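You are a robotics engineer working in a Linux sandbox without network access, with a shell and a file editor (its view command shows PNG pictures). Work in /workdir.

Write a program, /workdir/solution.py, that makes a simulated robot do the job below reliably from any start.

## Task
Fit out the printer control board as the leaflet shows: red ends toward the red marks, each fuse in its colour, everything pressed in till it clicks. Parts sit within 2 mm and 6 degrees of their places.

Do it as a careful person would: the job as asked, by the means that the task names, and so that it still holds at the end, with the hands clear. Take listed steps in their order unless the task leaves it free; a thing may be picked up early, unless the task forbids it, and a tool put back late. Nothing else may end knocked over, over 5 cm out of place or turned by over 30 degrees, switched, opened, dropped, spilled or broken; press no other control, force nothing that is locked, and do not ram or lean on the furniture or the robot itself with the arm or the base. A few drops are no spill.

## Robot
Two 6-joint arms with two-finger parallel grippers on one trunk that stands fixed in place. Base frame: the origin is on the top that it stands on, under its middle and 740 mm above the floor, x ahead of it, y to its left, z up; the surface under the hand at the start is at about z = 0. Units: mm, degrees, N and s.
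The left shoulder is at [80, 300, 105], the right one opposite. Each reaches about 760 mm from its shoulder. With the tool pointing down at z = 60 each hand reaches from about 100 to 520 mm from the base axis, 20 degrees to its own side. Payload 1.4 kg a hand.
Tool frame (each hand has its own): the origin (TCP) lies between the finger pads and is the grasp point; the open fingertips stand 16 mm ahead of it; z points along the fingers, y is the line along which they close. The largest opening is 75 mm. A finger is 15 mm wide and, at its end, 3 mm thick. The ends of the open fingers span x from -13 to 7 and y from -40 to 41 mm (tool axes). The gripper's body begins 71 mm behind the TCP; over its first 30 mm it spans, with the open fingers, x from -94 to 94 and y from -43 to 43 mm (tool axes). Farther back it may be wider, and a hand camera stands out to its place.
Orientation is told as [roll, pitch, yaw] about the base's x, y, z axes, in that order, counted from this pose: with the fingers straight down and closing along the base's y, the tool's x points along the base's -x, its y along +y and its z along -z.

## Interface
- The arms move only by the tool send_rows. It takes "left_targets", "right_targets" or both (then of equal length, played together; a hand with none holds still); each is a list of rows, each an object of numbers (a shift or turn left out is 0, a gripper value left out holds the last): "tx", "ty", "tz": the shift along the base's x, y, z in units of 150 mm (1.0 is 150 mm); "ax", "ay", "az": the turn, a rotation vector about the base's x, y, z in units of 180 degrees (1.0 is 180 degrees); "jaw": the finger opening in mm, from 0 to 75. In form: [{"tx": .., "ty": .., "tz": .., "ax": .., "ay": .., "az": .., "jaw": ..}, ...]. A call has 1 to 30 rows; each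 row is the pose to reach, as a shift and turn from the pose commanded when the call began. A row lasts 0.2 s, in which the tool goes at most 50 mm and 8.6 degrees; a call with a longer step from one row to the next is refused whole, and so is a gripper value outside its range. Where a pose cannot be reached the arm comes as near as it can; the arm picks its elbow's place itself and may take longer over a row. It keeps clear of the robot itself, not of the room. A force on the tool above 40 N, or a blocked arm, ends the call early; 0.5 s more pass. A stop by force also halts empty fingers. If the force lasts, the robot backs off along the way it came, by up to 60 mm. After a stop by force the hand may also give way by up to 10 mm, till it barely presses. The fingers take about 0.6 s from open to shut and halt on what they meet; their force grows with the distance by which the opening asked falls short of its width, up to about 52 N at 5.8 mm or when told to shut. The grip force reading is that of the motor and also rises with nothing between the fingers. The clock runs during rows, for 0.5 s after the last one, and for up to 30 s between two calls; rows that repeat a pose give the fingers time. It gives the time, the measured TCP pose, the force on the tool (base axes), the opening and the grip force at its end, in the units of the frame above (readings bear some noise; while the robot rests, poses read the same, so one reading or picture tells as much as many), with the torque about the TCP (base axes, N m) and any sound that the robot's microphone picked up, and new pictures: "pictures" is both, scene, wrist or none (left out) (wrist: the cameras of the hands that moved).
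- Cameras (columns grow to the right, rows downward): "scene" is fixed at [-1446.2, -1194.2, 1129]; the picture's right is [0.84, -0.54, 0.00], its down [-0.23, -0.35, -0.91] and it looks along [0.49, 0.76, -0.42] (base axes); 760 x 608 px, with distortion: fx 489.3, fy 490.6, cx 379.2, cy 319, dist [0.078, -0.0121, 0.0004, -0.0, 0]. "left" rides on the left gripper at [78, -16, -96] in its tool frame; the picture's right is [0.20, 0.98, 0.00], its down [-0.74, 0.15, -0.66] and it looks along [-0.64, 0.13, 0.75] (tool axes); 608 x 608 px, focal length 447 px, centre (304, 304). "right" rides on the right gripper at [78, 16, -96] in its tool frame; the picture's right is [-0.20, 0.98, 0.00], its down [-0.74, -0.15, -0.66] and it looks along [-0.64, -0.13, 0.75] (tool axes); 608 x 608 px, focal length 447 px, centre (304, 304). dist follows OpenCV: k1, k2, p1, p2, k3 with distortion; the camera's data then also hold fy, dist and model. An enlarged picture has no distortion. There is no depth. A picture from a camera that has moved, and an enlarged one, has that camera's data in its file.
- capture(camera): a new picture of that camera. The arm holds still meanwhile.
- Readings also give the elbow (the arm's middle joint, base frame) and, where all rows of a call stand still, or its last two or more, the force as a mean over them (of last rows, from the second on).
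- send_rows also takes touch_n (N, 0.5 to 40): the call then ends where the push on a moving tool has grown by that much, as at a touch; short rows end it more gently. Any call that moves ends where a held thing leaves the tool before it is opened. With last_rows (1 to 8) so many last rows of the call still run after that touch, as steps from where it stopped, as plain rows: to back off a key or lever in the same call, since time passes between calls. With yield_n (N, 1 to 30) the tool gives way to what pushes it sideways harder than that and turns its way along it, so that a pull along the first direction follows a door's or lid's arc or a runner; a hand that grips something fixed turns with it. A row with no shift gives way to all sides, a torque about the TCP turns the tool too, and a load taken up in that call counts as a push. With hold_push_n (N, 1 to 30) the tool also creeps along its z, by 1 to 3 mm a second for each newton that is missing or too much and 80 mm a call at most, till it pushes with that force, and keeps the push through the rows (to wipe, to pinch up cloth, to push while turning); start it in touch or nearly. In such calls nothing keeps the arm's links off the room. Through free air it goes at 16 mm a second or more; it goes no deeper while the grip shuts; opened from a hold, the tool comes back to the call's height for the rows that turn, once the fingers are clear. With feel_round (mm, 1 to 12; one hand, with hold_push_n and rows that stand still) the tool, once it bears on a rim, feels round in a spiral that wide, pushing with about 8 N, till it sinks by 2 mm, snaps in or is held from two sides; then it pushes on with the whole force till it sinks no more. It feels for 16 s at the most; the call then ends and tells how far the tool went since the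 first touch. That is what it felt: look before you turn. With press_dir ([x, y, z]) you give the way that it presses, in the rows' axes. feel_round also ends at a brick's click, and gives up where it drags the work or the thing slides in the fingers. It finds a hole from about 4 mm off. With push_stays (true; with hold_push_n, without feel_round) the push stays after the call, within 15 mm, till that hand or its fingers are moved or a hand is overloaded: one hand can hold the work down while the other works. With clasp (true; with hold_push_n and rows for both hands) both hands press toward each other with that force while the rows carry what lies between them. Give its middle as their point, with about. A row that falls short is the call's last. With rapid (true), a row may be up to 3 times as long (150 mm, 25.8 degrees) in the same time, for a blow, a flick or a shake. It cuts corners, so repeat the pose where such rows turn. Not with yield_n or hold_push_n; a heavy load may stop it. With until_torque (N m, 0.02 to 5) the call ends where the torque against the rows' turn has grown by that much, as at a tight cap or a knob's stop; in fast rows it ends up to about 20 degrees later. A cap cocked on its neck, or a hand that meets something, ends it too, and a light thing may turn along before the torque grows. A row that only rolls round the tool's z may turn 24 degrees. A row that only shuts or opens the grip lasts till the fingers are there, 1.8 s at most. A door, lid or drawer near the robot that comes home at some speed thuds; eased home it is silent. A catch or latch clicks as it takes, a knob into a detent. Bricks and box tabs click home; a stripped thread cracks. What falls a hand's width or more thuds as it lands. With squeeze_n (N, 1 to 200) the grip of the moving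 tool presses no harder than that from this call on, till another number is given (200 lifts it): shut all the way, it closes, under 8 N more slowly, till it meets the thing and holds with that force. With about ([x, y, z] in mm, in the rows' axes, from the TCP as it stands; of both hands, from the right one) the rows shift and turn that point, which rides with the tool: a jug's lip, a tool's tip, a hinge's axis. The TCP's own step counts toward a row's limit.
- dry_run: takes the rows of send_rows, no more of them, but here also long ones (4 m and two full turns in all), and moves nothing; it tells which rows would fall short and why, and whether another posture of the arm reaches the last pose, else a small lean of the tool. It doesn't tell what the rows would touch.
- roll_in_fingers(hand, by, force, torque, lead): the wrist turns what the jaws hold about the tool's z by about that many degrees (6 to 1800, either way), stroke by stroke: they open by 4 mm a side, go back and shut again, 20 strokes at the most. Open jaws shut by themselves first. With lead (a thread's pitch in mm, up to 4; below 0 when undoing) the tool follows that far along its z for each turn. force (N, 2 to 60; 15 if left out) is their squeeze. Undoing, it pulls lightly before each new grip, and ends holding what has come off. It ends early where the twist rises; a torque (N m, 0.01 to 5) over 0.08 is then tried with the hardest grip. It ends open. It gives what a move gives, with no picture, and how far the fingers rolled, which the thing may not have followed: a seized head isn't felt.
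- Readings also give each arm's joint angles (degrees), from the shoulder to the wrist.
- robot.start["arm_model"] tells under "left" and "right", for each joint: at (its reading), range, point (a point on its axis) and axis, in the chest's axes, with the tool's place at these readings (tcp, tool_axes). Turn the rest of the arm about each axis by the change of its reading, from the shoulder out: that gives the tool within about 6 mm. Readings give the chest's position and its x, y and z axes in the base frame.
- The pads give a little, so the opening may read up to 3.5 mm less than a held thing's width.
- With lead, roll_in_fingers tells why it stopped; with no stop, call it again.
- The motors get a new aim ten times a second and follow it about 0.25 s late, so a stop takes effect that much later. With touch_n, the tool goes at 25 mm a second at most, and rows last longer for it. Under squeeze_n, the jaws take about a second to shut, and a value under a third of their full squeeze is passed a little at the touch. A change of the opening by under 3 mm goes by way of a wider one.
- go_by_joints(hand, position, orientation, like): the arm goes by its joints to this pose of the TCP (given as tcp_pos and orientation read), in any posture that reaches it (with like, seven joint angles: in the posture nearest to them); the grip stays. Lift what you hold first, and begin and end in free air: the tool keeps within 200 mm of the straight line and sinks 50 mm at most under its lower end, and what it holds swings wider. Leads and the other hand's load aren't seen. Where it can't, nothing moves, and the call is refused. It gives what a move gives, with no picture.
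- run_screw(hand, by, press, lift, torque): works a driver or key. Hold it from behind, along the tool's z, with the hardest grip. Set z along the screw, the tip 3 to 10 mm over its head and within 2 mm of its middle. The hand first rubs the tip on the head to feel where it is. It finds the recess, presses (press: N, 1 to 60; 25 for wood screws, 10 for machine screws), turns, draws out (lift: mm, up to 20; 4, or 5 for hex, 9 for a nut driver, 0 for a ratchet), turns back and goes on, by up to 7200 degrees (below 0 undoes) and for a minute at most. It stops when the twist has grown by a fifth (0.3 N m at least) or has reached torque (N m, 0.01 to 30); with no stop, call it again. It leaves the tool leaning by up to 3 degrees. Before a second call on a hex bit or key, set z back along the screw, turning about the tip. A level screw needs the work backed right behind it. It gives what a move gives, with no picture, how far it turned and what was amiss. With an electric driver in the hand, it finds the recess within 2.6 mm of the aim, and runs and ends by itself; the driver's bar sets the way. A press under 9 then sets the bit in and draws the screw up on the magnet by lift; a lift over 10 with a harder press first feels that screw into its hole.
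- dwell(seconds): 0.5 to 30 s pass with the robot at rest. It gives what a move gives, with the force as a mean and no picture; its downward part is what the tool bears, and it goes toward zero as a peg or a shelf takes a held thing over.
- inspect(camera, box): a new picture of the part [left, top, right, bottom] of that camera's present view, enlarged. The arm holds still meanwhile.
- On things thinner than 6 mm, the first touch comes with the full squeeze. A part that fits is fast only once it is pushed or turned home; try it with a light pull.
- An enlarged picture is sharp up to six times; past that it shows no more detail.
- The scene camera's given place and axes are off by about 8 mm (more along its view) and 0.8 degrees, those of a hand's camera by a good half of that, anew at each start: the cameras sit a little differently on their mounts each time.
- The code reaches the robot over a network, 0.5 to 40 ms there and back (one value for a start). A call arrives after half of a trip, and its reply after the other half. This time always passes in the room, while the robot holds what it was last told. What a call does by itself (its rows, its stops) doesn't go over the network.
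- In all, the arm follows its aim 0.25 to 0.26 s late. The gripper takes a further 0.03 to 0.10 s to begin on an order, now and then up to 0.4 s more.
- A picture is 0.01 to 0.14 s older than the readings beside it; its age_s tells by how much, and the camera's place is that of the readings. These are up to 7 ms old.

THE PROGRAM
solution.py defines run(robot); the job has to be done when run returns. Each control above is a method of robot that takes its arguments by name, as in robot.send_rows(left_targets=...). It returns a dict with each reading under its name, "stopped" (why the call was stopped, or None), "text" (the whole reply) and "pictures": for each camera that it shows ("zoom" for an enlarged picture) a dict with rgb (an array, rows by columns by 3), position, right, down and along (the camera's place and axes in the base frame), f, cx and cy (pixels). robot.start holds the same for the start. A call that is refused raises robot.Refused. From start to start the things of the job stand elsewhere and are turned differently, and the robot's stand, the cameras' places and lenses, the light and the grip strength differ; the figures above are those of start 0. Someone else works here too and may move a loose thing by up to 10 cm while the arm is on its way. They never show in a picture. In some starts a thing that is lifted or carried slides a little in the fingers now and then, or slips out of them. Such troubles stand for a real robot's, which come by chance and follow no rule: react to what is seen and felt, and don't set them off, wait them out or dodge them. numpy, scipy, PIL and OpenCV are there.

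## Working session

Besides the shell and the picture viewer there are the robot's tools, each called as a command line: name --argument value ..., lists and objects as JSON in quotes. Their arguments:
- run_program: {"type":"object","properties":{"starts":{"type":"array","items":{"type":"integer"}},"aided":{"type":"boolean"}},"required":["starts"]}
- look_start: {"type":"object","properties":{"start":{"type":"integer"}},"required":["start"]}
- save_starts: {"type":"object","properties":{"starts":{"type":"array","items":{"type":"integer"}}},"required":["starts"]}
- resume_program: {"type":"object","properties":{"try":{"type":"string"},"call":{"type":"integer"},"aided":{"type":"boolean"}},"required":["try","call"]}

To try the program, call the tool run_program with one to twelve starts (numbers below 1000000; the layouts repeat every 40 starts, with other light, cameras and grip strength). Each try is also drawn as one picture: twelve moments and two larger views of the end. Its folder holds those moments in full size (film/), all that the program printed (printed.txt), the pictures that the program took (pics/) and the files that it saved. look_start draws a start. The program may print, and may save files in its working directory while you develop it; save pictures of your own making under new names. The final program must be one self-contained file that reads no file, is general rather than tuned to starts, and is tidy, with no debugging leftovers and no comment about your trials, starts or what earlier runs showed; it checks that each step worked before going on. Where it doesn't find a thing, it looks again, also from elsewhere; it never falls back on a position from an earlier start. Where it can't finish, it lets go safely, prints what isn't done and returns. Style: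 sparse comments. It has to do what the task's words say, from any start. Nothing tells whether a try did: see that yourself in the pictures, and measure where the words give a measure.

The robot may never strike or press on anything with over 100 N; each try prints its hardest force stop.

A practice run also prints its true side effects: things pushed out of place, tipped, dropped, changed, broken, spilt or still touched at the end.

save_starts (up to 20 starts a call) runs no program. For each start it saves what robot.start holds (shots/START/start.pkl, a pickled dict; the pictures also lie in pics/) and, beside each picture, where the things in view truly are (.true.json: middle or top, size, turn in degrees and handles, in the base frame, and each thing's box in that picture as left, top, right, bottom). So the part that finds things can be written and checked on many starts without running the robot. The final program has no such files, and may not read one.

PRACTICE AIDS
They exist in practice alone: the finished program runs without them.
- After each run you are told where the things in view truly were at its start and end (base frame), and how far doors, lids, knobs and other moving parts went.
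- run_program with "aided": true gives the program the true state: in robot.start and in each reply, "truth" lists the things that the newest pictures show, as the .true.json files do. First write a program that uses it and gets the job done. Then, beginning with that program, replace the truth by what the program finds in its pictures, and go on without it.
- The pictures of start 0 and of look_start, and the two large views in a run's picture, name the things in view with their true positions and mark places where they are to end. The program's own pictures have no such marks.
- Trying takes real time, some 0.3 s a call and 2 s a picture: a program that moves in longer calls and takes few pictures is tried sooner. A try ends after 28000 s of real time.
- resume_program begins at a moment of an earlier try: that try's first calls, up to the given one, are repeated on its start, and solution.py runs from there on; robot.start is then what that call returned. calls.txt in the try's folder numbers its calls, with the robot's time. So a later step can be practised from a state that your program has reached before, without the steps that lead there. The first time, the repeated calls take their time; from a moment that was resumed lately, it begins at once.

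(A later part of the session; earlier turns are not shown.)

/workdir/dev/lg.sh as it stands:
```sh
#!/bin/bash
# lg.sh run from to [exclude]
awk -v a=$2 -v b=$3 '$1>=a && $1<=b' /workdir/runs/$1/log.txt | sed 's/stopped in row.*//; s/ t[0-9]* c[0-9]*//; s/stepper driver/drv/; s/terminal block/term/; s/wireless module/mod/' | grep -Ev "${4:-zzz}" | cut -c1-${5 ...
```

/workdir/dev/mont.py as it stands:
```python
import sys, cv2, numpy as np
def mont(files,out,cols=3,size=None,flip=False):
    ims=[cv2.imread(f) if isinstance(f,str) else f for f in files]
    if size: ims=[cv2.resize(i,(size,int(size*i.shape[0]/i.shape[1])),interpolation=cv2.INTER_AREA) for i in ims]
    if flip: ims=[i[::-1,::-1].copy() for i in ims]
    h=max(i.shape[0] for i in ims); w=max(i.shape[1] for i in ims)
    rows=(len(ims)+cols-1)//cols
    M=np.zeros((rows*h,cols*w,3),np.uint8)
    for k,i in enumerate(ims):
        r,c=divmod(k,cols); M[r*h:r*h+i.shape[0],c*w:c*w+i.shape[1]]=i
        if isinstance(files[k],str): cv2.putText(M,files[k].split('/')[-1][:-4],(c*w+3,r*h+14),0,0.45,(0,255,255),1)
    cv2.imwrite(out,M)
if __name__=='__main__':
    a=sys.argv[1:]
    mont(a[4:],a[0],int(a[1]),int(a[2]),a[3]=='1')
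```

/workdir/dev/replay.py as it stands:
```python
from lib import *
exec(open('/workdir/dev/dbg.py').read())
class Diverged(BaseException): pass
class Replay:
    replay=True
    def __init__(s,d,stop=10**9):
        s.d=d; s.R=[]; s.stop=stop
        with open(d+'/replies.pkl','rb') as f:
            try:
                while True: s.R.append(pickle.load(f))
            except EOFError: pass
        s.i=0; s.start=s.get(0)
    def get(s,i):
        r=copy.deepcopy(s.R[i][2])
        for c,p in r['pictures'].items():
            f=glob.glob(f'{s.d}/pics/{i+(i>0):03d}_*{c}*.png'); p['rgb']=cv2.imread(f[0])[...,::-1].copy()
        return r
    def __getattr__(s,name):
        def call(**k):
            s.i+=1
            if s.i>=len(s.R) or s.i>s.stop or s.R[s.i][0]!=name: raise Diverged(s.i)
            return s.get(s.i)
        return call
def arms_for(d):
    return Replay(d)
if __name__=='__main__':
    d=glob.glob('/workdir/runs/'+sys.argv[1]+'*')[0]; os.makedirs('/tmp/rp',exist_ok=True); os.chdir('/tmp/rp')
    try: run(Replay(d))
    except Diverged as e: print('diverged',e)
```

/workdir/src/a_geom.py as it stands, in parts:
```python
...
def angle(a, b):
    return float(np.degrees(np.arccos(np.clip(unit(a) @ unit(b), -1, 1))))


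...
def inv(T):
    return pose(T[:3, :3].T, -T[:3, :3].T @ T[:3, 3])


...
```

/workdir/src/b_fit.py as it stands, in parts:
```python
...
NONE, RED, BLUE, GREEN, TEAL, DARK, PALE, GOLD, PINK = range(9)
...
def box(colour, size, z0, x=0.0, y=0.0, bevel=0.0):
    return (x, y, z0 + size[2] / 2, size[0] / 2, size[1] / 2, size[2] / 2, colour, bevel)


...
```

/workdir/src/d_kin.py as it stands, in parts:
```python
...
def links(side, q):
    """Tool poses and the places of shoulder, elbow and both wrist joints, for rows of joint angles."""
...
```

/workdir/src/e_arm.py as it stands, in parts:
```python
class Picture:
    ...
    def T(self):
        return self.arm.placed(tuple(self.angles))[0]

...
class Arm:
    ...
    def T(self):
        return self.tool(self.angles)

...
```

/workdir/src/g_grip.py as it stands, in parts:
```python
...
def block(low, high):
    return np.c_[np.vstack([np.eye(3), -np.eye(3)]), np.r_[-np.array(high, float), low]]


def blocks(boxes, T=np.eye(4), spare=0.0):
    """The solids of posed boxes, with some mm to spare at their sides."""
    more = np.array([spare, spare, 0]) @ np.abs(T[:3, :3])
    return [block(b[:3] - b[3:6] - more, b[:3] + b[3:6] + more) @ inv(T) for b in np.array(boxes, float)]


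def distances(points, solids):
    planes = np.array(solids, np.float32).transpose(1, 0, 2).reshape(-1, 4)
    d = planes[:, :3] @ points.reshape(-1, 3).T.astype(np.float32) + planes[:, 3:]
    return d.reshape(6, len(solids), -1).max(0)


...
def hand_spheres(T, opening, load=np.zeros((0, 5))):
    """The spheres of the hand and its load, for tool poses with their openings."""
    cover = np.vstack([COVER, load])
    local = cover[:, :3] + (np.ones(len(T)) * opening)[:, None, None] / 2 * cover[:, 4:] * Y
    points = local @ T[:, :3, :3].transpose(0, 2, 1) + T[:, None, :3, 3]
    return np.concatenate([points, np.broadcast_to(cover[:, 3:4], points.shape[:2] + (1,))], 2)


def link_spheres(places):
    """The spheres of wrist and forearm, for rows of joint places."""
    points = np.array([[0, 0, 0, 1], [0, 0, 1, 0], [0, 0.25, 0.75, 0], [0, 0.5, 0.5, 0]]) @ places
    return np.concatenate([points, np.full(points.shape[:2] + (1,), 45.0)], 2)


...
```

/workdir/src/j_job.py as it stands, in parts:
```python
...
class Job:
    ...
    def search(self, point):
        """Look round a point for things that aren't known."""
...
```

```bash
cd /workdir/runs; for d in 028_start0 029_*; do echo $d $(ls $d/pics/*.png | wc -l) $(wc -l < $d/calls.txt) $(tail -1 $d/log.txt | cut -d' ' -f3) $(stat -c %y $d/solution.py $d/pics/000_left.png $d/pics/101*.png $d/pics/102*.png  $d/film.png 2>/dev/null| cut -c12-19); done; ../dev/lg.sh 029_start34 303 384 "zzz" 120
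```

```text
028_start0 355 931 c226 19:48:50 00:00:00 00:00:00 00:00:00
029_start0 237 619 c293 21:01:40 00:00:00 00:00:00 00:00:00
029_start13 177 477 c188 21:02:13 00:00:00 00:00:00
029_start15 517 1367 c660 21:01:39 00:00:00 00:00:00 00:00:00 00:00:00 00:00:00 00:00:00 00:00:00 00:00:00 00:00:00 00:00:00
029_start34 589 2144 c357 21:01:38 00:00:00 00:00:00 00:00:00 00:00:00 00:00:00 00:00:00 00:00:00
029_start4 347 1215 c339 21:01:40 00:00:00 00:00:00 00:00:00 00:00:00 00:00:00 00:00:00 00:00:00
029_start9 197 545 c230 21:02:12 00:00:00 00:00:00 00:00:00
303 find board [233.2 143.3 39.6] [233.4 144. -2.2]
303 SETBACK no way to take the drv (None None)
303 PICK blue fuse [459.9 28.9 2.2] right 205 19.10 2.04 [ 0.3 -0.1 -0.9]
306 follow blue fuse [ 1.2 5.7 1.2 -1. -0.7 -0.3] 0.81 0.89
308 follow blue fuse [ 1.7 -0.1 0.7 0. 0.6 -0.2] 0.73 0.83
311 follow blue fuse [ 0.3 -0.3 0.1 0.1 0.3 -0.1] 0.75 0.83
311 down [ 1.7 0.2 -0.6] 
312 grasp blue fuse 18.30 19.10 [ 1.7 -1.2 -1.4 0.2 0.1 -0.2]
315 hold blue fuse 18.30 [-0.1 -0.2 0.2 0.3 -0.9 -0.4] 0.79
315 STEP put right 12.45 [ 324.8 -108.2 8.5]
317 hold blue fuse 18.30 [ 0. -0.1 -0.2 -0. 0.9 0. ] 0.80
319 put -3.96 None
322 PICK blue fuse [ 321.9 -103.9 4.7] left 194 19.10 3.75 [ 0.4 -0.6 -0.7]
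325 follow blue fuse [-6.7 -4.6 -4.1 0.2 -5.6 0.2] 0.93 0.66
327 follow blue fuse [ 0.3 -0.2 -0.1 0. 0.1 0.1] 0.95 0.60
331 follow blue fuse [-0. 0.7 0. -0.1 0.1 -0.1] 0.91 0.36
331 down [-0.8 -0.1 -0.3] 
332 grasp blue fuse 17.80 19.10 [-1.3 -0.1 -0.2 0.2 0.2 0.1]
335 hold blue fuse 17.80 [ 0.6 0. -0. 0.1 0.3 0.1] 0.90
335 STEP seat left 3.66 [-46. -27. 41.6]
337 hold blue fuse 17.80 [-0.1 0. -0.6 -0.2 -1.7 0.2] 0.87
338 board [ 0.6 -4.5 1. -0.1 -0.1 -0.1] 0.90
341 hold blue fuse 17.80 [ 0.7 -0. 0.7 0.2 4.4 -0.3] 0.82
341 board [-0.3 -0. -0.5 -0.1 -0. 0.2] 0.89
345 aim [ 1. -0.2 -2.2 0.1 -3.9 0.8]
346 pushed 10 0  11.48 [-0.2 0.2] [-1.1 -0.7 -0.1]
348 hold blue fuse 17.80 [ 0.4 -0. 0.4 -0. 2.3 -0. ] 0.84
348 board [-0.3 -0.2 -0. -0. -0. -0. ] 0.90
352 aim [ 0.8 -0.4 -2.3 0.2 -6.2 0.7]
353 pushed 10 0  11.86 [0.1 0.4] [-1.1 -1.5 0.2]
355 hold blue fuse 17.80 [ 0. -0. -0. -0. 0.1 0. ] 0.88
355 board [-0.2 0. -0. -0. -0. -0. ] 0.90
359 aim [ 1.1 -0.5 -2. 0.2 -6.3 0.7]
360 pushed 18 1.30  11.89 [0.4 0.4] [-1.5 -1.5 0. ]
362 hold blue fuse 17.80 [-0. 0. 0. 0. 0. 0.] 0.88
362 board [ 0. 0.1 0. -0. -0. -0. ] 0.90
366 aim [ 1. -0.5 -2.1 0.2 -6.3 0.7]
367 pushed 18 -1.30  11.92 [0.4 0.4] [-0.5 -1.5 -0.9]
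369 hold blue fuse 17.80 [ 0. 0. 0. -0. 0.1 0. ] 0.88
369 board [-0. -0. 0. -0. -0. -0.] 0.90
373 aim [ 1. -0.5 -2.1 0.2 -6.4 0.7]
374 pushed 25 2.40  11.90 [0.4 0.4] [ 0.1 -0.7 -0.4]
376 hold blue fuse 17.80 [ 0. 0. 0. -0. 0. -0.] 0.88
376 board [-0. 0. 0. -0. -0. -0.] 0.90
380 aim [ 1. -0.4 -2. 0.2 -6.4 0.7]
381 pushed 25 -2.40  11.89 [0.4 0.3] [-0.1 -1.2 -0.3]
383 hold blue fuse 17.80 [-0. 0. 0. 0. 0. -0.] 0.88
383 board [-0. 0. 0. -0. -0. -0.] 0.90
383 SETBACK the blue fuse doesn't go in (None None)
```

```bash
cd /workdir/dev; cat > rt.py <<'E'
from replay import *
R=Replay(glob.glob('/workdir/runs/'+sys.argv[1])[0]).R
for i in map(int,sys.argv[2:]):
    n,k,r=R[i]; h='left' if 'left_targets' in k else 'right'
    print(i,n,{a:(len(b),{x:round(y,3) for x,y in b[-1].items()}) if isinstance(b,list) and isinstance(b[0],dict) else b for a,b in k.items()},r.get(h+'_tcp_pos'),r.get(h+'_orientation'),r.get(h+'_joint angles'),r.get(h+'_ft_force'),'|',' / '.join(l for l in r['text'].split('\n') if not re.match(r'(left|right)_|clock|chest|\w+ joints allow',l))[:600])
E
python rt.py 029_start34 339 345 346; python - <<'E'
from replay import *
import collections
for d in sorted(glob.glob('/workdir/runs/029*')):
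    C=collections.Counter(); first={}
    for i,(n,k,r) in enumerate(Replay(d).R[1:],1):
        for l in r['text'].split('\n'):
            if not re.match(r'(left|right)_|clock|chest|\w+ joints allow',l):
                key=re.sub(r'[-\d.]+','#',l)[:170]; C[key]+=1; first.setdefault(key,i)
    for k,v in C.items():
        if not re.search('as much as was asked|^heard: snap|picture',k): print(d[-7:],v,first[k],k)
E
```

```text
339 send_rows {'left_targets': (2, {'tx': 0.121, 'ty': -0.038, 'tz': -0.26, 'ax': 0.002, 'ay': 0.014, 'az': -0.002}), 'touch_n': 18} [175.6, 136.7, 66.0] [-4.5, 42.5, 170.9] [100.7, -16.0, 0.0, 149.9, 53.5, 132.1, -83.8] [-2.2, -3.2, 0.4] | 
345 send_rows {'left_targets': (1, {'tx': 0.004, 'ty': -0.004, 'tz': -0.015, 'ax': -0.006, 'ay': -0.022, 'az': 0.001})} [175.5, 137.3, 65.1] [-4.5, 43.2, 170.9] [101.2, -15.3, 0.0, 150.2, 53.2, 132.7, -83.0] [-1.5, -1.8, -0.5] | left hand out of reach, approached as far as the arm can: row 1 (row 1: the arm would meet the robot's body; short by 3.0 mm and 4.0 degrees)
346 send_rows {'left_targets': (5, {'tx': 0.004, 'ty': -0.003, 'tz': -0.117, 'ax': -0.006, 'ay': -0.022, 'az': 0.001}), 'touch_n': 10} [175.5, 137.3, 65.1] [-4.5, 43.2, 170.9] [101.2, -15.3, 0.0, 150.2, 53.2, 132.7, -83.0] [-1.1, -0.7, -0.1] | left hand out of reach, approached as far as the arm can: row 1 (row 1: the arm would meet the robot's body; short by 4.0 mm and 1.0 degrees)
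_start0 145 4 taken
_start0 89 80 # times; it has an f, cx and cy of its own
start13 81 4 taken
start13 93 77 # times; it has an f, cx and cy of its own
start15 361 4 taken
start15 153 78 # times; it has an f, cx and cy of its own
start34 180 4 taken
start34 406 81 # times; it has an f, cx and cy of its own
start34 393 342 left hand out of reach, approached as far as the arm can: row # (row #: the arm would meet the robot's body; short by # mm and # degrees)
start34 717 1172 stops so far: #, the hardest at # N
start34 2 1172 stopped in row # (left hand): the force on the tool passed its limit at # N (the readings are from after the stop); the commanded pose is now the measured one
_start4 134 4 taken
_start4 210 81 # times; it has an f, cx and cy of its own
_start4 6 273 right hand out of reach, approached as far as the arm can: row # (row #: the arm would meet the other arm; short by # mm and # degrees)
_start4 3 275 left hand out of reach, approached as far as the arm can: row # (row #: the arm would meet the other arm; short by # mm and # degrees)
_start4 133 276 stops so far: #
_start4 3 276 stopped in row # (left hand): the arm was blocked (arm near the other arm); the commanded pose is now the measured one
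_start4 8 392 right hand out of reach, approached as far as the arm can: row # (row #: the arm would meet the robot's body; short by # mm and # degrees)
_start4 262 454 left hand out of reach, approached as far as the arm can: row # (row #: the arm would meet the robot's body; short by # mm and # degrees)
_start4 572 469 stops so far: #, the hardest at # N
_start4 4 469 stopped in row # (left hand): the force on the tool passed its limit at # N (the readings are from after the stop); the commanded pose is now the measured one
_start4 1 989 heard: pop
_start9 351 1 head pan, tilt: [#, #]
_start9 92 4 taken
_start9 102 81 # times; it has an f, cx and cy of its own
```

```bash
cd /workdir/dev; cat > an_self.py <<'E'
from replay import *
np.set_printoptions(precision=0,suppress=True,linewidth=200)
S={'foot':block((-55,-50,0),(52,50,50)),'mast':block((-120,-36,0),(36,36,700))}
for s,n in ((1,'L'),(-1,'R')):
    S['col'+n],S['plate'+n]=blocks([box(NONE,(90,90,150),0,60,300*s),box(NONE,(76,204,4),0,60,300*s)])
seen=[]
for d in sorted(glob.glob('/workdir/runs/'+sys.argv[1])):
    for i,(n,k,r) in enumerate(Replay(d).R[1:],1):
        m=re.search(r'(left|right) hand out of reach.*would meet the (robot|other)',r['text'])
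        if m:
            h=m[1]; side=1 if h=='left' else -1; q=np.delete(r[h+'_joint angles'],2)
            if any(np.abs(q-o).max()<4 for o in seen): continue
            seen.append(q); T,P=links(side,q[None]); sp=np.hstack([hand_spheres(T,r[h+'_grip_width']),link_spheres(P)])[0]
            if m[2]=='robot':
                D=distances(sp[:,:3],list(S.values()))-sp[:,3]; out=[(list(S)[j],round(D[j].min()),sp[D[j].argmin()]) for j in np.argsort(D.min(1))[:2]]
            else:
                o='left' if h=='right' else 'right'; T2,P2=links(-side,np.delete(r[o+'_joint angles'],2)[None]); s2=np.hstack([hand_spheres(T2,r[o+'_grip_width']),link_spheres(P2)])[0]
                a=sp[sp[:,3]>10]; b=s2[s2[:,3]>10]; D=np.linalg.norm(a[:,None,:3]-b[:,:3],axis=2)-a[:,None,3]-b[:,3]; j=np.unravel_index(D.argmin(),D.shape); out=[round(D.min()),j,(inv(T[0])@T2[0])[:3,3],round(angle(T[0,:3,2],T2[0,:3,2]))]
            print(d[-7:],i,h,m[2],q,T[0,:3,3],out,re.findall('short by.*?degrees',r['text'])[-1:])
E
python an_self.py '029*'; ./lg.sh 029_start4 262 300 zzz 150
```

```text
start34 342 left robot [101. -15. 150.  53. 133. -83.] [176. 137.  65.] [('foot', 37, array([ 80., 109.,  97.,  22.])), ('plateL', 38, array([ 66., 162.,  46.,   4.]))] ['short by 3.0 mm and 4.0 degrees']
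_start4 273 right other [ 58. -18. 120.  85. 126.  -9.] [ 214. -249.  167.] [-2, (np.int64(1), np.int64(12)), array([-105.,  -11.,   17.]), 42] ['short by 8.0 mm and 6.0 degrees']
_start4 275 left other [51. 29. 83. 33. 54. 71.] [ 272. -165.  138.] [-2, (np.int64(12), np.int64(1)), array([ 67., -65.,  51.]), 42] ['short by 38.0 mm and 6.0 degrees']
_start4 276 right other [ 34. -10.  85.  79.  85.  11.] [ 263. -133.  251.] [53, (np.int64(3), np.int64(18)), array([ 49., -50.,  94.]), 71] ['short by 30.0 mm and 4.0 degrees']
_start4 295 right other [ 32. -14.  90.  80.  87.  56.] [ 252. -126.  255.] [57, (np.int64(13), np.int64(12)), array([ -9., -71.,  97.]), 69] ['short by 19.0 mm and 3.0 degrees']
_start4 392 right robot [ 83.  42.  63.  54.  85. -20.] [119. 191.  58.] [('colL', 1, array([116., 232., 169.,  22.])), ('mast', 17, array([ 98.,  19., 300.,  45.]))] ['short by 19.0 mm and 0.0 degrees']
_start4 408 right robot [ 81.  25. 102.  11.  77. -19.] [116. 190.  40.] [('mast', 19, array([100., -56., 295.,  45.])), ('plateL', 20, array([100., 191.,  24.,   0.]))] ['short by 3.0 mm and 0.0 degrees']
_start4 454 left robot [104. -37. 156.  60. 134. -89.] [176. 160.  88.] [('colL', 10, array([ 70., 223.,  96.,  22.])), ('plateL', 58, array([ 76., 219.,  65.,   4.]))] ['short by 22.0 mm and 1.0 degrees']
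_start4 461 left robot [  81.  -39.  153.   55.  112. -113.] [184. 160.  60.] [('colL', 14, array([ 87., 219., 106.,  22.])), ('plateL', 54, array([152., 186.,  60.,   2.]))] ['short by 6.0 mm and 0.0 degrees']
_start4 502 left robot [  87.  -41.  156.   53.  121. -108.] [189. 158.  68.] [('colL', 14, array([ 86., 219.,  98.,  22.])), ('plateL', 58, array([155., 176.,  63.,   2.]))] ['short by 2.0 mm and 5.0 degrees']
_start4 547 left robot [111. -34. 152.  71. 135. -73.] [169. 174. 104.] [('colL', 5, array([ 58., 228., 108.,  22.])), ('plateL', 70, array([ 64., 224.,  78.,   4.]))] ['short by 5.0 mm and 4.0 degrees']
_start4 550 left robot [100. -39. 156.  59. 131. -93.] [180. 163.  83.] [('colL', 11, array([ 74., 222.,  97.,  22.])), ('plateL', 58, array([ 77., 219.,  66.,   4.]))] ['short by 14.0 mm and 3.0 degrees']
_start4 609 left robot [  93.  -40.  156.   55.  125. -102.] [184. 158.  74.] [('colL', 14, array([ 80., 219.,  97.,  22.])), ('plateL', 58, array([ 81., 217.,  66.,   4.]))] ['short by 6.0 mm and 0.0 degrees']
_start4 1014 left robot [102. -40. 149.  72. 128. -82.] [174. 179. 107.] [('colL', 6, array([ 63., 227., 126.,  22.])), ('foot', 83, array([ 83., 155., 152.,  22.]))] ['short by 11.0 mm and 7.0 degrees']
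263 follow blue fuse [0. 0.2 0.8 0.2 0. 0.1] 0.91 0.74
263 down [-0. 1.5 0.6] 
264 grasp blue fuse 17.80 19.10 [ 0. 0.5 -0. 0.3 0.5 -0.3]
267 hold blue fuse 17.80 [ 0.6 0.1 -0.2 0. 0.9 0.1] 0.90
267 STEP pass left 7.39 5
270 hold blue fuse 17.80 [-0.1 0.1 0.1 -0.1 0.2 -0.2] 0.86
271 follow blue fuse [ 3.9 0.5 -0.2 -0. 0.5 -0.1] 0.26 0.54
273 SETBACK the other hand didn't get the blue fuse (None None)
276 ! () 
276 SETBACK the arm was stopped on its way (None 
280 find board [283.9 162.9 39.6] None
282 find board [373.9 162.9 39.6] [283.5 163.7 -0.6]
284 find board [283.5 163.7 39.6] [283.1 163.1 0.5]
285 hold blue fuse 17.80 [-0.1 -0. 0.2 0.1 -0.7 0.2] 0.83
285 STEP pass left 7.29 5
289 hold blue fuse 17.80 [ 0. 0.1 0.1 -0.1 0.6 -0.3] 0.90
290 follow blue fuse [ 4.2 0.3 -0.3 -0. 0.4 -0.2] 0.42 0.57
292 SETBACK the other hand didn't get the blue fuse (None None)
295 ! () 
295 SETBACK the arm was stopped on its way (None 
299 find board [283.1 163.1 39.6] None
```

```bash
cd /workdir/runs; for s in 0 4 9 13 15 34; do grep -A4 "STEP pass" 029_start$s/log.txt | grep -E "follow|STEP" | sed 's/ t[0-9]* c[0-9]*//' | cut -c1-75 | sed "s/^/$s: /"; done | head -60; python ../dev/mont.py /tmp/m.png 4 300 0 $(for s in 4 9 13; do grep -B1 "other hand didn't" 029_start$s/log.txt | grep follow | awk -v s=$s '{printf "029_start%s/o%04d_follow.jpg\n",s,$1}'; done)
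```

```text
0: 238 STEP pass right 7.07 0
0: 242 follow blue fuse [-0.3 2.1 1.1 -0.3 -0.5 0.3] 0.80 0.67
0: 244 follow blue fuse [ 0.2 0. -0.5 -0.3 -0.3 0.1] 0.74 0.65
0: 281 STEP pass right 7.06 0
0: 285 follow red fuse [-0. 2.1 1.2 -0.2 -0.6 0.3] 0.76 0.72
0: 287 follow red fuse [ 0.2 0.3 0.7 0.2 -0.3 0.3] 0.65 0.62
4: 267 STEP pass left 7.39 5
4: 271 follow blue fuse [ 3.9 0.5 -0.2 -0. 0.5 -0.1] 0.26 0.54
4: 285 STEP pass left 7.29 5
4: 290 follow blue fuse [ 4.2 0.3 -0.3 -0. 0.4 -0.2] 0.42 0.57
4: 304 STEP pass left 7.29 5
4: 309 follow blue fuse [ 2.9 0.1 -0.3 -0. 0.1 0.1] 0.24 0.51
4: 323 STEP pass left 7.31 13
4: 328 follow blue fuse [ 4.2 -1.7 3.8 0.1 0.3 0.1] 0.47 0.45
4: 335 STEP pass left 7.28 13
4: 340 follow blue fuse [ 3.5 -0.5 1.2 -0. 0.7 -0.5] 0.63 0.38
4: 342 follow blue fuse [-0.2 0.1 -0.2 0.2 -0. 0. ] 0.61 0.29
4: 1067 STEP pass left 20.58 122
4: 1072 follow red fuse [ 3.6 0.8 1.5 0.7 -0.8 -0. ] 0.92 0.77
4: 1074 follow red fuse [-0.2 0.7 -0.4 -0. -0.1 -0.1] 0.87 0.78
9: 304 STEP pass right 6.69 5
9: 308 follow blue fuse [ 4.5 -2.1 2.1 0.8 1.8 0.6] 0.76 0.59
9: 310 follow blue fuse [-0.2 0.4 -0.8 0.2 0.2 0. ] 0.74 0.54
9: 349 STEP pass right 7.77 9
9: 353 follow red fuse [ 2.8 -0.5 1. -0. 0.4 0.4] 0.27 0.51
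9: 364 STEP pass right 7.14 6
9: 370 follow red fuse [3.4 2.1 3.4 0.1 1.3 0.4] 0.65 0.57
9: 372 follow red fuse [-0.1 -0.1 0.2 -0. -0. -0.3] 0.60 0.38
13: 255 STEP pass right 10.97 30
13: 259 follow blue fuse [ 3.2 -6.2 1.4 0.1 0.2 0.3] 0.79 0.70
13: 261 follow blue fuse [ 0.1 1.1 2.1 0.2 -0.5 -0. ] 0.91 0.55
13: 271 STEP pass left 14.76 95
13: 275 follow blue fuse [ 3.1 -4.8 -2.9 -0.7 -0. -0.2] 0.81 0.26
13: 277 follow blue fuse [-0.7 -0.9 0.7 0. 0. -0.1] 0.89 0.23
13: 286 STEP pass left 14.76 95
13: 291 follow blue fuse [ 4.1 -2.8 -3.4 1.8 -0.1 0.3] 0.87 0.20
15: 423 STEP pass left 10.65 46
15: 427 follow red fuse [-0.9 -1. 1.6 0.8 -0.2 0.7] 0.59 0.86
15: 429 follow red fuse [0.4 0.8 0.4 0.3 0. 0.1] 0.90 0.84
34: 992 STEP pass right 6.94 0
34: 998 follow red fuse [-1.7 -0. 0.2 0. -0.2 0.2] 0.69 0.67
34: 1000 follow red fuse [-1. -0.6 -0.8 0.2 2.2 1.2] 0.81 0.85
```

View /tmp/m.png

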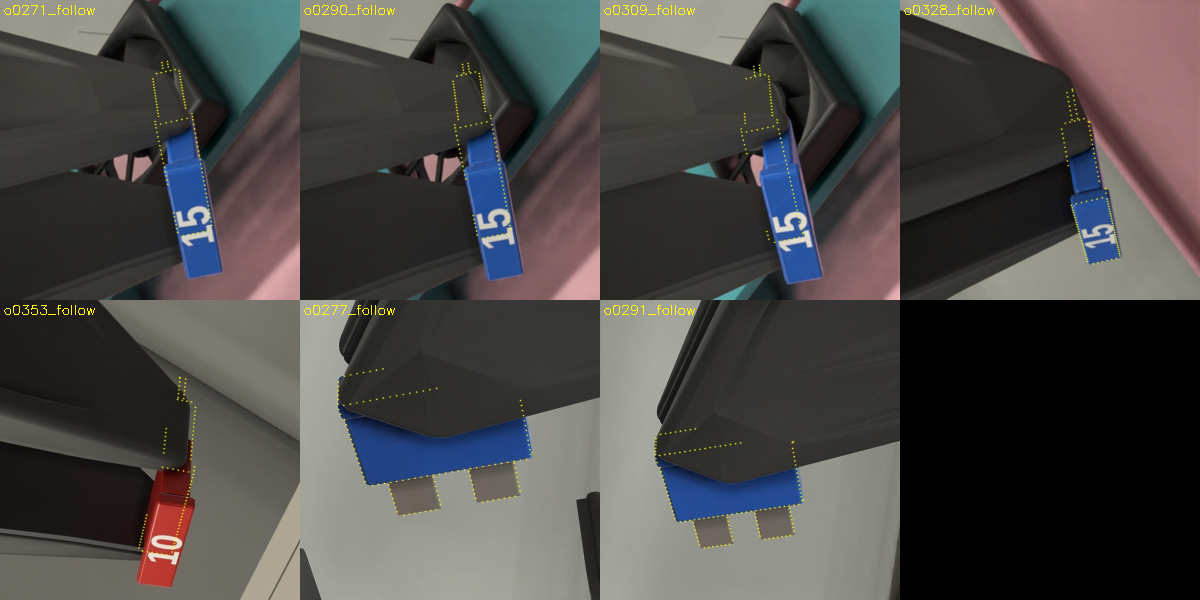

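```bash
cd /workdir/dev; ./lg.sh 029_start4 343 480 "hold|aim|find board" 120; ./lg.sh 029_start4 960 1000 "aim|find board" 120
```

```text
345 grasp blue fuse 4.20 5.00 [ 0.3 0.2 1.4 0.3 -0.1 -0.2]
349 STEP seat right 0.91 [-46. -27. 41.6]
352 board [-0.5 0.4 1. -0.7 0.1 0.2] 0.74
355 board [-0.2 -0.4 0.8 -0.1 -0.1 0. ] 0.79
358 pushed 10 0  5.36 [1.5 3.2] [-0.7 -2.2 -0.4]
360 board [-0.3 0.1 0.4 0. 0. 0. ] 0.37
360 SETBACK the board is no longer where it was (None None)
371 STEP seat right 0.83 [-46. -27. 41.6]
375 board [ 0.5 3.5 0.7 -0.8 -0. 0. ] 0.73
378 board [ 0.2 -0.1 0.7 -0.1 0. 0. ] 0.78
383 pushed 10 0  2.42 [-0.8 1.3] [-1.6 -5. -3.9]
384 ! (heard: snap) 
384 harder 18 click -0.89 [-2.5 -5.4 0.9]
389 board [ 0. -0.4 1. -0.1 0.1 0.1] 0.85
389 confirm [-0.3 0.1 -0.1 -0.7 -0.5 -0.6] 0.56
389 PICK red fuse [117.5 184.8 2.2] right 186 19.10 1.63 [-0.1 0.3 -0.9]
391 follow red fuse [-2.4 2.2 -2. -0.4 0.7 0.3] 0.94 0.82
393 follow red fuse [-0.4 -2.2 -0.5 -0.2 -0.1 0. ] 0.94 0.79
399 follow red fuse [ 0.1 0.3 0.1 -0.1 -0. -0. ] 0.94 0.78
399 down [ -6.1 -1.9 -32.9] None
399 SETBACK the fingers didn't get round the part (None None)
403 PICK red fuse [117.3 187.3 4.7] right 194 19.10 2.82 [-0.1 0.7 -0.7]
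405 follow red fuse [-0.2 0.1 -0.1 -0.2 0.2 -0.1] 0.96 0.76
407 follow red fuse [-0.3 -0.3 -0.2 -0.1 0.1 -0.1] 0.92 0.68
413 follow red fuse [-0.2 0.2 -0. 0. 0. -0.1] 0.91 0.68
413 down [ -9.4 1.2 -12.1] None
413 SETBACK the fingers didn't get round the part (None None)
417 PICK red fuse [117.2 187.7 5.3] left 205 19.10 2.04 [-0.1 0.3 -0.9]
420 follow red fuse [ 0.9 -0.7 3.1 0.5 -0.2 0.2] 0.92 0.89
422 follow red fuse [ 0.3 -0.1 0.7 -0.3 -0.1 -0.1] 0.85 0.84
425 follow red fuse [ 0.1 -0.5 0.2 -0.2 -0.1 -0.1] 0.86 0.83
425 down [1.1 0.1 0.4] 
426 grasp red fuse 18.30 19.10 [ 0.6 -0.6 0.3 -0.3 0.1 0.2]
429 STEP put left 12.32 [131.8 -24.8 2.5]
434 put 2.03 
437 PICK red fuse [136.2 -22. 4.6] left 194 19.10 2.82 [-0.6 -0.4 -0.7]
439 follow red fuse [-2.3 -0.6 0.4 -0.4 -4.5 -0.6] 0.92 0.76
441 follow red fuse [ 0.4 0. -0.7 0.1 0.2 -0. ] 0.87 0.69
446 follow red fuse [-0.1 0.1 -0.1 0.1 0.2 -0. ] 0.91 0.51
446 down [-0.5 0.2 0.6] 
447 grasp red fuse 17.90 19.10 [-0.5 0.3 0.7 -0.3 -0.2 -0.4]
450 STEP seat left 3.54 [-78. -27. 41.6]
453 board [-3.7 -1.7 -0.1 -0.6 0.5 0.1] 0.94
456 board [ 0.3 0.9 -0.3 -0. 0. 0.2] 0.93
459 pushed 10 0  -1.23 [-1. 0.8] [-0.6 -0.1 1.1]
460 harder 18  -2.83 [-2.9 2.2 2.5]
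461 harder 30  -3.12 [-1.9 2.8 5.7]
463 board [-0.2 -0.7 0.3 -0.1 0.1 0.1] 0.73
467 pushed 10 0  -6.79 [1.1 0.3] [-1.3 0.3 2.1]
468 harder 18  -12.80 [-4.6 3.3 3.6]
469 ! () 
469 harder 30  -13.18 [-4.3 1.8 7.2]
471 board [ 0.1 0. 0. -0. -0. -0. ] 0.92
476 pushed 18 1.30  -6.75 [-1.5 0. ] [0.8 0.4 1.5]
477 harder 18  -11.43 [-0.2 0.8 8.2]
478 harder 30  -11.43 [-0.6 -1. 7. ]
480 board [-0.1 -0.2 0. -0. -0. -0. ] 0.93
480 SETBACK the seat is out of reach with this grip (None None)
960 hold red fuse 17.90 [-11.5 0.1 0.9 0.2 0.5 -0. ] 0.60
960 board [ 0.3 0.2 0.3 -0. 0. 0. ] 0.79
963 pushed 10 0  -6.33 [-1.5 1.3] [-0.6 -0.9 2.7]
964 harder 18  -13.33 [-1.8 0.7 0.7]
965 harder 30  -14.75 [ 0.2 1. 17.8]
967 hold red fuse 17.90 [ 5.7 0.1 -8.7 -0.2 -4.3 0.1] 0.53
967 board [ 0.2 0.6 -0. 0. 0. -0.1] 0.94
971 pushed 18 1.30  -6.70 [-0.3 -0.2] [0.7 0.4 1.1]
972 harder 18  -20.73 [ 0.5 0.9 15.1]
973 ! () 
973 harder 30  -22.45 [-1. 1.6 16.8]
975 hold red fuse 17.90 [ 0.2 -0.3 -0.3 -0.3 -1.7 0.3] 0.52
975 board [-0.2 -0.3 -0.1 -0. -0. 0.1] 0.82
977 pushed 18 -1.30  -6.09 [-1.3 0. ] [ 0.7 -1.3 1.7]
978 harder 18  -20.82 [-0.1 0. 5.9]
979 harder 30  -23.93 [-1.6 1.6 18.7]
981 hold red fuse 17.90 [-4.5 -0.1 7. -0.1 1.4 0.1] 0.50
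981 board [-0.1 -0.7 -0.1 -0. -0. 0. ] 0.83
986 pushed 25 2.40  -6.15 [ 1.2 -0.7] [0.2 0. 2.5]
987 harder 18  -16.03 [-2.9 2.1 3.9]
988 harder 30  -18.05 [-1.4 1.2 17.8]
989 ! (heard: pop) 
990 hold red fuse 17.80 [-0.9 0.1 -2. -0.1 -1.2 0.1] 0.52
990 board [-0.3 0. -0.4 -0. 0. -0. ] 0.12
990 SETBACK the board is no longer where it was (None None)
997 hold red fuse 17.80 [15.8 -0.2 16. 0.5 17.7 -0.5] 0.50
997 STEP seat left 3.51 [-78. -27. 41.6]
1000 hold red fuse 17.80 [-0.3 -0. 0.1 0.2 -0.7 -0.1] 0.55
```

```bash
cd /workdir/dev; ./lg.sh 029_start0 425 520 "aim" 120 | head -30; echo; grep -n "no longer" ../runs/029_start{15,34,9,13}/log.txt | cut -d: -f1,3 | cut -d' ' -f1,5-7 | sed 's/..runs.029_//; s/log.txt//' | tr '\n' ';'; for s in 4 9 13; do echo; grep -A22 "PICK fan" ../runs/029_start$s/log.txt | grep -E "hold|board|push|hard|conf|aim|!" | sed 's/ t[0-9]* c[0-9]*//; s/stopped in.*//' | cut -c1-100; done
```

```text
425 find board [441.8 63.6 39.6] None
428 find board [351.8 153.6 39.6] [348.3 60.9 -0.2]
430 find board [348.3 60.9 39.6] None
430 SETBACK the board isn't to be seen (None None)
433 find board [348.3 60.9 39.6] None
435 find board [438.3 60.9 39.6] [348.8 62. 0. ]
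437 find board [348.8 62. 39.6] None
439 find board [258.3 60.9 39.6] [349. 60.3 1.1]
442 find board [349. 60.3 39.6] None
444 find board [438.3 60.9 39.6] None
447 find board [348.3 150.9 39.6] [348.1 60.3 -0.3]
449 find board [348.1 60.3 39.6] None
449 SETBACK the board isn't to be seen (None None)
452 find board [348.1 60.3 39.6] [350. 61. 0.1]
453 hold fan bridge 43.30 [-0.2 -0. 0.1 -0.2 0. 0.2] 0.82
453 STEP seat right 0.26 [ 0. 22. 39.6]
456 hold fan bridge 43.30 [ 0.1 -0. -0. 0.1 -0.1 -0.1] 0.90
457 board [0. 0. 0. 0. 0. 0.] 0.00
457 SETBACK the board is no longer where it was (None None)
461 find board [350. 61. 39.6] None
463 find board [440. 61. 39.6] [349.1 61.7 0.1]
465 find board [349.1 61.7 39.6] None
467 find board [260. 61. 39.6] [349.6 60.7 0.9]
470 find board [349.6 60.7 39.6] None
472 find board [440. 61. 39.6] None
475 find board [350. 151. 39.6] [348.4 61. -0.1]
477 find board [348.4 61. 39.6] None
477 SETBACK the board isn't to be seen (None None)
480 find board [348.4 61. 39.6] None
482 find board [438.4 61. 39.6] [349. 61.9 0.2]

.start15/:239 the blue fuse;.start15/:257 the blue fuse;.start15/:271 the blue fuse;.start15/:285 the blue fuse;.start15/:301 the blue fuse;.start15/:317 the blue fuse;.start15/:331 the blue fuse;.start15/:347 the blue fuse;.start15/:363 the blue fuse;.start15/:379 the blue fuse;.start15/:393 the blue fuse;.start15/:411 the blue fuse;.start15/:581 the terminal block;.start15/:612 the terminal block;.start15/:643 the terminal block;.start15/:674 the terminal block;.start15/:705 the terminal block;.start15/:767 the board is;.start15/:905 the board is;.start15/:1146 the board is;.start34/:138 the stepper driver;.start34/:152 the stepper driver;.start34/:217 the stepper driver;.start34/:234 the stepper driver;.start34/:1105 the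 wireless module;.start34/:1523 the board is;.start34/:1950 the board is;.start9/:168 the stepper driver;.start9/:456 the wireless module;.start13/:134 the stepper driver;
1200 hold fan bridge 43.40 [ 2. 0.3 1.7 0.2 -0.1 0.2] 0.93
1202 hold fan bridge 43.40 [ 0.7 -0. -0.4 -0.4 -0.1 0.3] 0.89
1203 board [1.4 1.6 1.5 0.3 0.3 0.6] 0.76
1206 hold fan bridge 43.40 [ 0.1 0. -0.1 0. 0. -0.1] 0.88
1206 board [ 0.4 0.4 -0.3 0.2 -0.1 0. ] 0.74
1208 aim [ 0.2 -0.2 0.4 -0.1 -0.1 -0.2]
1209 ! (heard: snap) 
1209 pushed 10 0 click -0.70 [ 1.2 -0.9] [-4.2 3. -0.8]
1214 board [-0.1 -1.1 -0.3 -0.4 -0.1 -0.1] 0.85
1214 confirm [-0.7 -0.1 -0.1 -0.1 -0. 0.1] 0.97

530 hold fan bridge 43.50 [ 0.4 0.3 0. 0.6 -0.1 0.1] 0.81
532 hold fan bridge 43.50 [-0. -0. 0.1 -0.1 0. 0.1] 0.77
533 board [ 0.2 0.2 0.6 1. 0. -0. ] 0.93
536 hold fan bridge 43.50 [ 0. 0. -0. 0.1 -0. -0. ] 0.78
536 board [ 0.2 0.3 -0.1 0.1 -0.1 0.1] 0.92
538 aim [-0.2 -0.2 1.5 -0.2 0. -0.2]
539 ! (heard: snap) 
539 pushed 10 0 click -0.58 [-1.2 1.3] [-3.7 -5.9 -4.5]
544 board [ 0.5 1.9 -0. -0.4 -0. -0.3] 0.84
544 confirm [ 0.2 0. -0.3 0.1 -0.1 -0. ] 0.92

459 hold fan bridge 43.40 [-0.5 -0.1 0.1 -0. 0.3 0.3] 0.87
462 hold fan bridge 43.60 [ 0. 0. 0. -0.3 0.1 0. ] 0.88
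463 board [ 2. 1.9 0.9 0.2 0.8 -0. ] 0.89
466 hold fan bridge 43.60 [ 0. 0. -0. -0. 0. 0.] 0.91
466 board [ 0.2 -0.1 -0.1 0. 0. 0. ] 0.90
470 aim [ 0.4 -0.2 -0.6 0.1 0. 0.1]
471 ! (heard: snap) 
471 pushed 10 0 click -1.01 [-0.7 0.4] [-0.7 -2.3 -2.1]
476 board [-0.8 -0.3 -0.3 -0.3 0.5 -0. ] 0.90
476 confirm [-0.3 0.1 -0.3 0.1 0.1 0. ] 0.96
```

```bash
cd /workdir/runs; ../dev/lg.sh 029_start15 225 240 zzz 110; ../dev/lg.sh 029_start15 560 582 zzz 110;../dev/lg.sh 029_start34 136 138 zzz 110; python ../dev/mont.py /tmp/m.png 4 330 0 029_start0/pics/458_*.png 029_start0/pics/431_*.png 029_start15/o0239_follow.jpg 029_start15/o0581_follow.jpg 029_start34/o0138_follow.jpg 029_start34/o0217_follow.jpg 029_start9/o0168_follow.jpg 029_start13/o0134_follow.jpg 029_start9/o0456_follow.jpg 029_start34/o1105_follow.jpg 029_start4/o0463_hold.jpg 029_start4/o0360_board.jpg
```

```text
226 hold drv 12.90 [ 0.3 -0. -0.4 0.3 -0.3 0. ] 0.68
226 board [ 0.1 0.1 -0.1 -0.3 -0.1 0. ] 0.88
228 aim [-0.3 0.1 0.5 0.3 -0.1 0.1]
229 ! (heard: snap) 
229 pushed 10 0 click -1.29 [ 0.4 -0.6] [-2.5 3. -1.3]
234 board [ 0.9 -0.9 0.6 -0.2 0.2 -0.3] 0.96
234 confirm [ 0.1 0. 0. -0.4 -0.5 -0.3] 0.53
234 PICK blue fuse [259.8 26.2 2.7] right 189 19.10 1.28 [ 0. 0.4 -0.9]
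237 follow blue fuse [-0.2 0.9 1. -0.7 -1.6 -0.4] 0.52 0.68
239 follow blue fuse [-0.2 1. -0.1 -0. -0.1 -0.2] 0.22 0.28
239 SETBACK the blue fuse is no longer where it was (None None)
560 follow term [ 1.6 0.5 0.6 -0.3 -0.1 -0.1] 0.97 0.61
563 follow term [ 0.1 0.3 -0.3 -0.2 -0. -0.1] 0.98 0.62
563 down [-0.2 0.9 0.1] None
564 grasp term 21.70 23.10 [ 0. 0.9 0.8 -0.3 0.2 0. ]
567 hold term 21.70 [ 0.3 -0.3 -0.3 0.9 -0.1 -0.4] 0.97
567 STEP put right 9.72 [205.8 70. 6.6]
569 hold term 21.70 [-0. 0. 0. 0. 0. 0.] 0.96
571 put -0.52 
574 PICK term [200.1 59.4 6. ] right 197 20.30 1.44 [ 0.4 0.6 -0.7]
576 follow term [-2.3 -2.3 -1.6 0.7 0.4 0. ] 0.98 0.69
578 follow term [-0.8 0.8 0.2 -0.2 0.1 -0. ] 0.88 0.51
581 follow term [ 0.4 -0. 0.1 -0.2 0. 0. ] 0.81 0.15
581 SETBACK the term is no longer where it was (None None)
136 follow drv [ 0.8 -0.1 0.4 -0. -0.4 -0.1] 0.93 0.30
138 follow drv [ 0.4 -0.4 -0.5 0.1 0. -0. ] 0.93 0.19
138 SETBACK the drv is no longer where it was (None None)[ WARN:0@0.015] global loadsave.cpp:275 findDecoder imread_('029_start0/pics/458_*.png'): can't open/read file: check file path/integrity
[ WARN:0@0.016] global loadsave.cpp:275 findDecoder imread_('029_start0/pics/431_*.png'): can't open/read file: check file path/integrity
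Traceback (most recent call last):
  File "/workdir/runs/../dev/mont.py", line 15, in <module>
    mont(a[4:],a[0],int(a[1]),int(a[2]),a[3]=='1')
    ~~~~^^^^^^^^^^^^^^^^^^^^^^^^^^^^^^^^^^^^^^^^^^
  File "/workdir/runs/../dev/mont.py", line 4, in mont
    if size: ims=[cv2.resize(i,(size,int(size*i.shape[0]/i.shape[1])),interpolation=cv2.INTER_AREA) for i in ims]
                                              ^^^^^^^
AttributeError: 'NoneType' object has no attribute 'shape'
```

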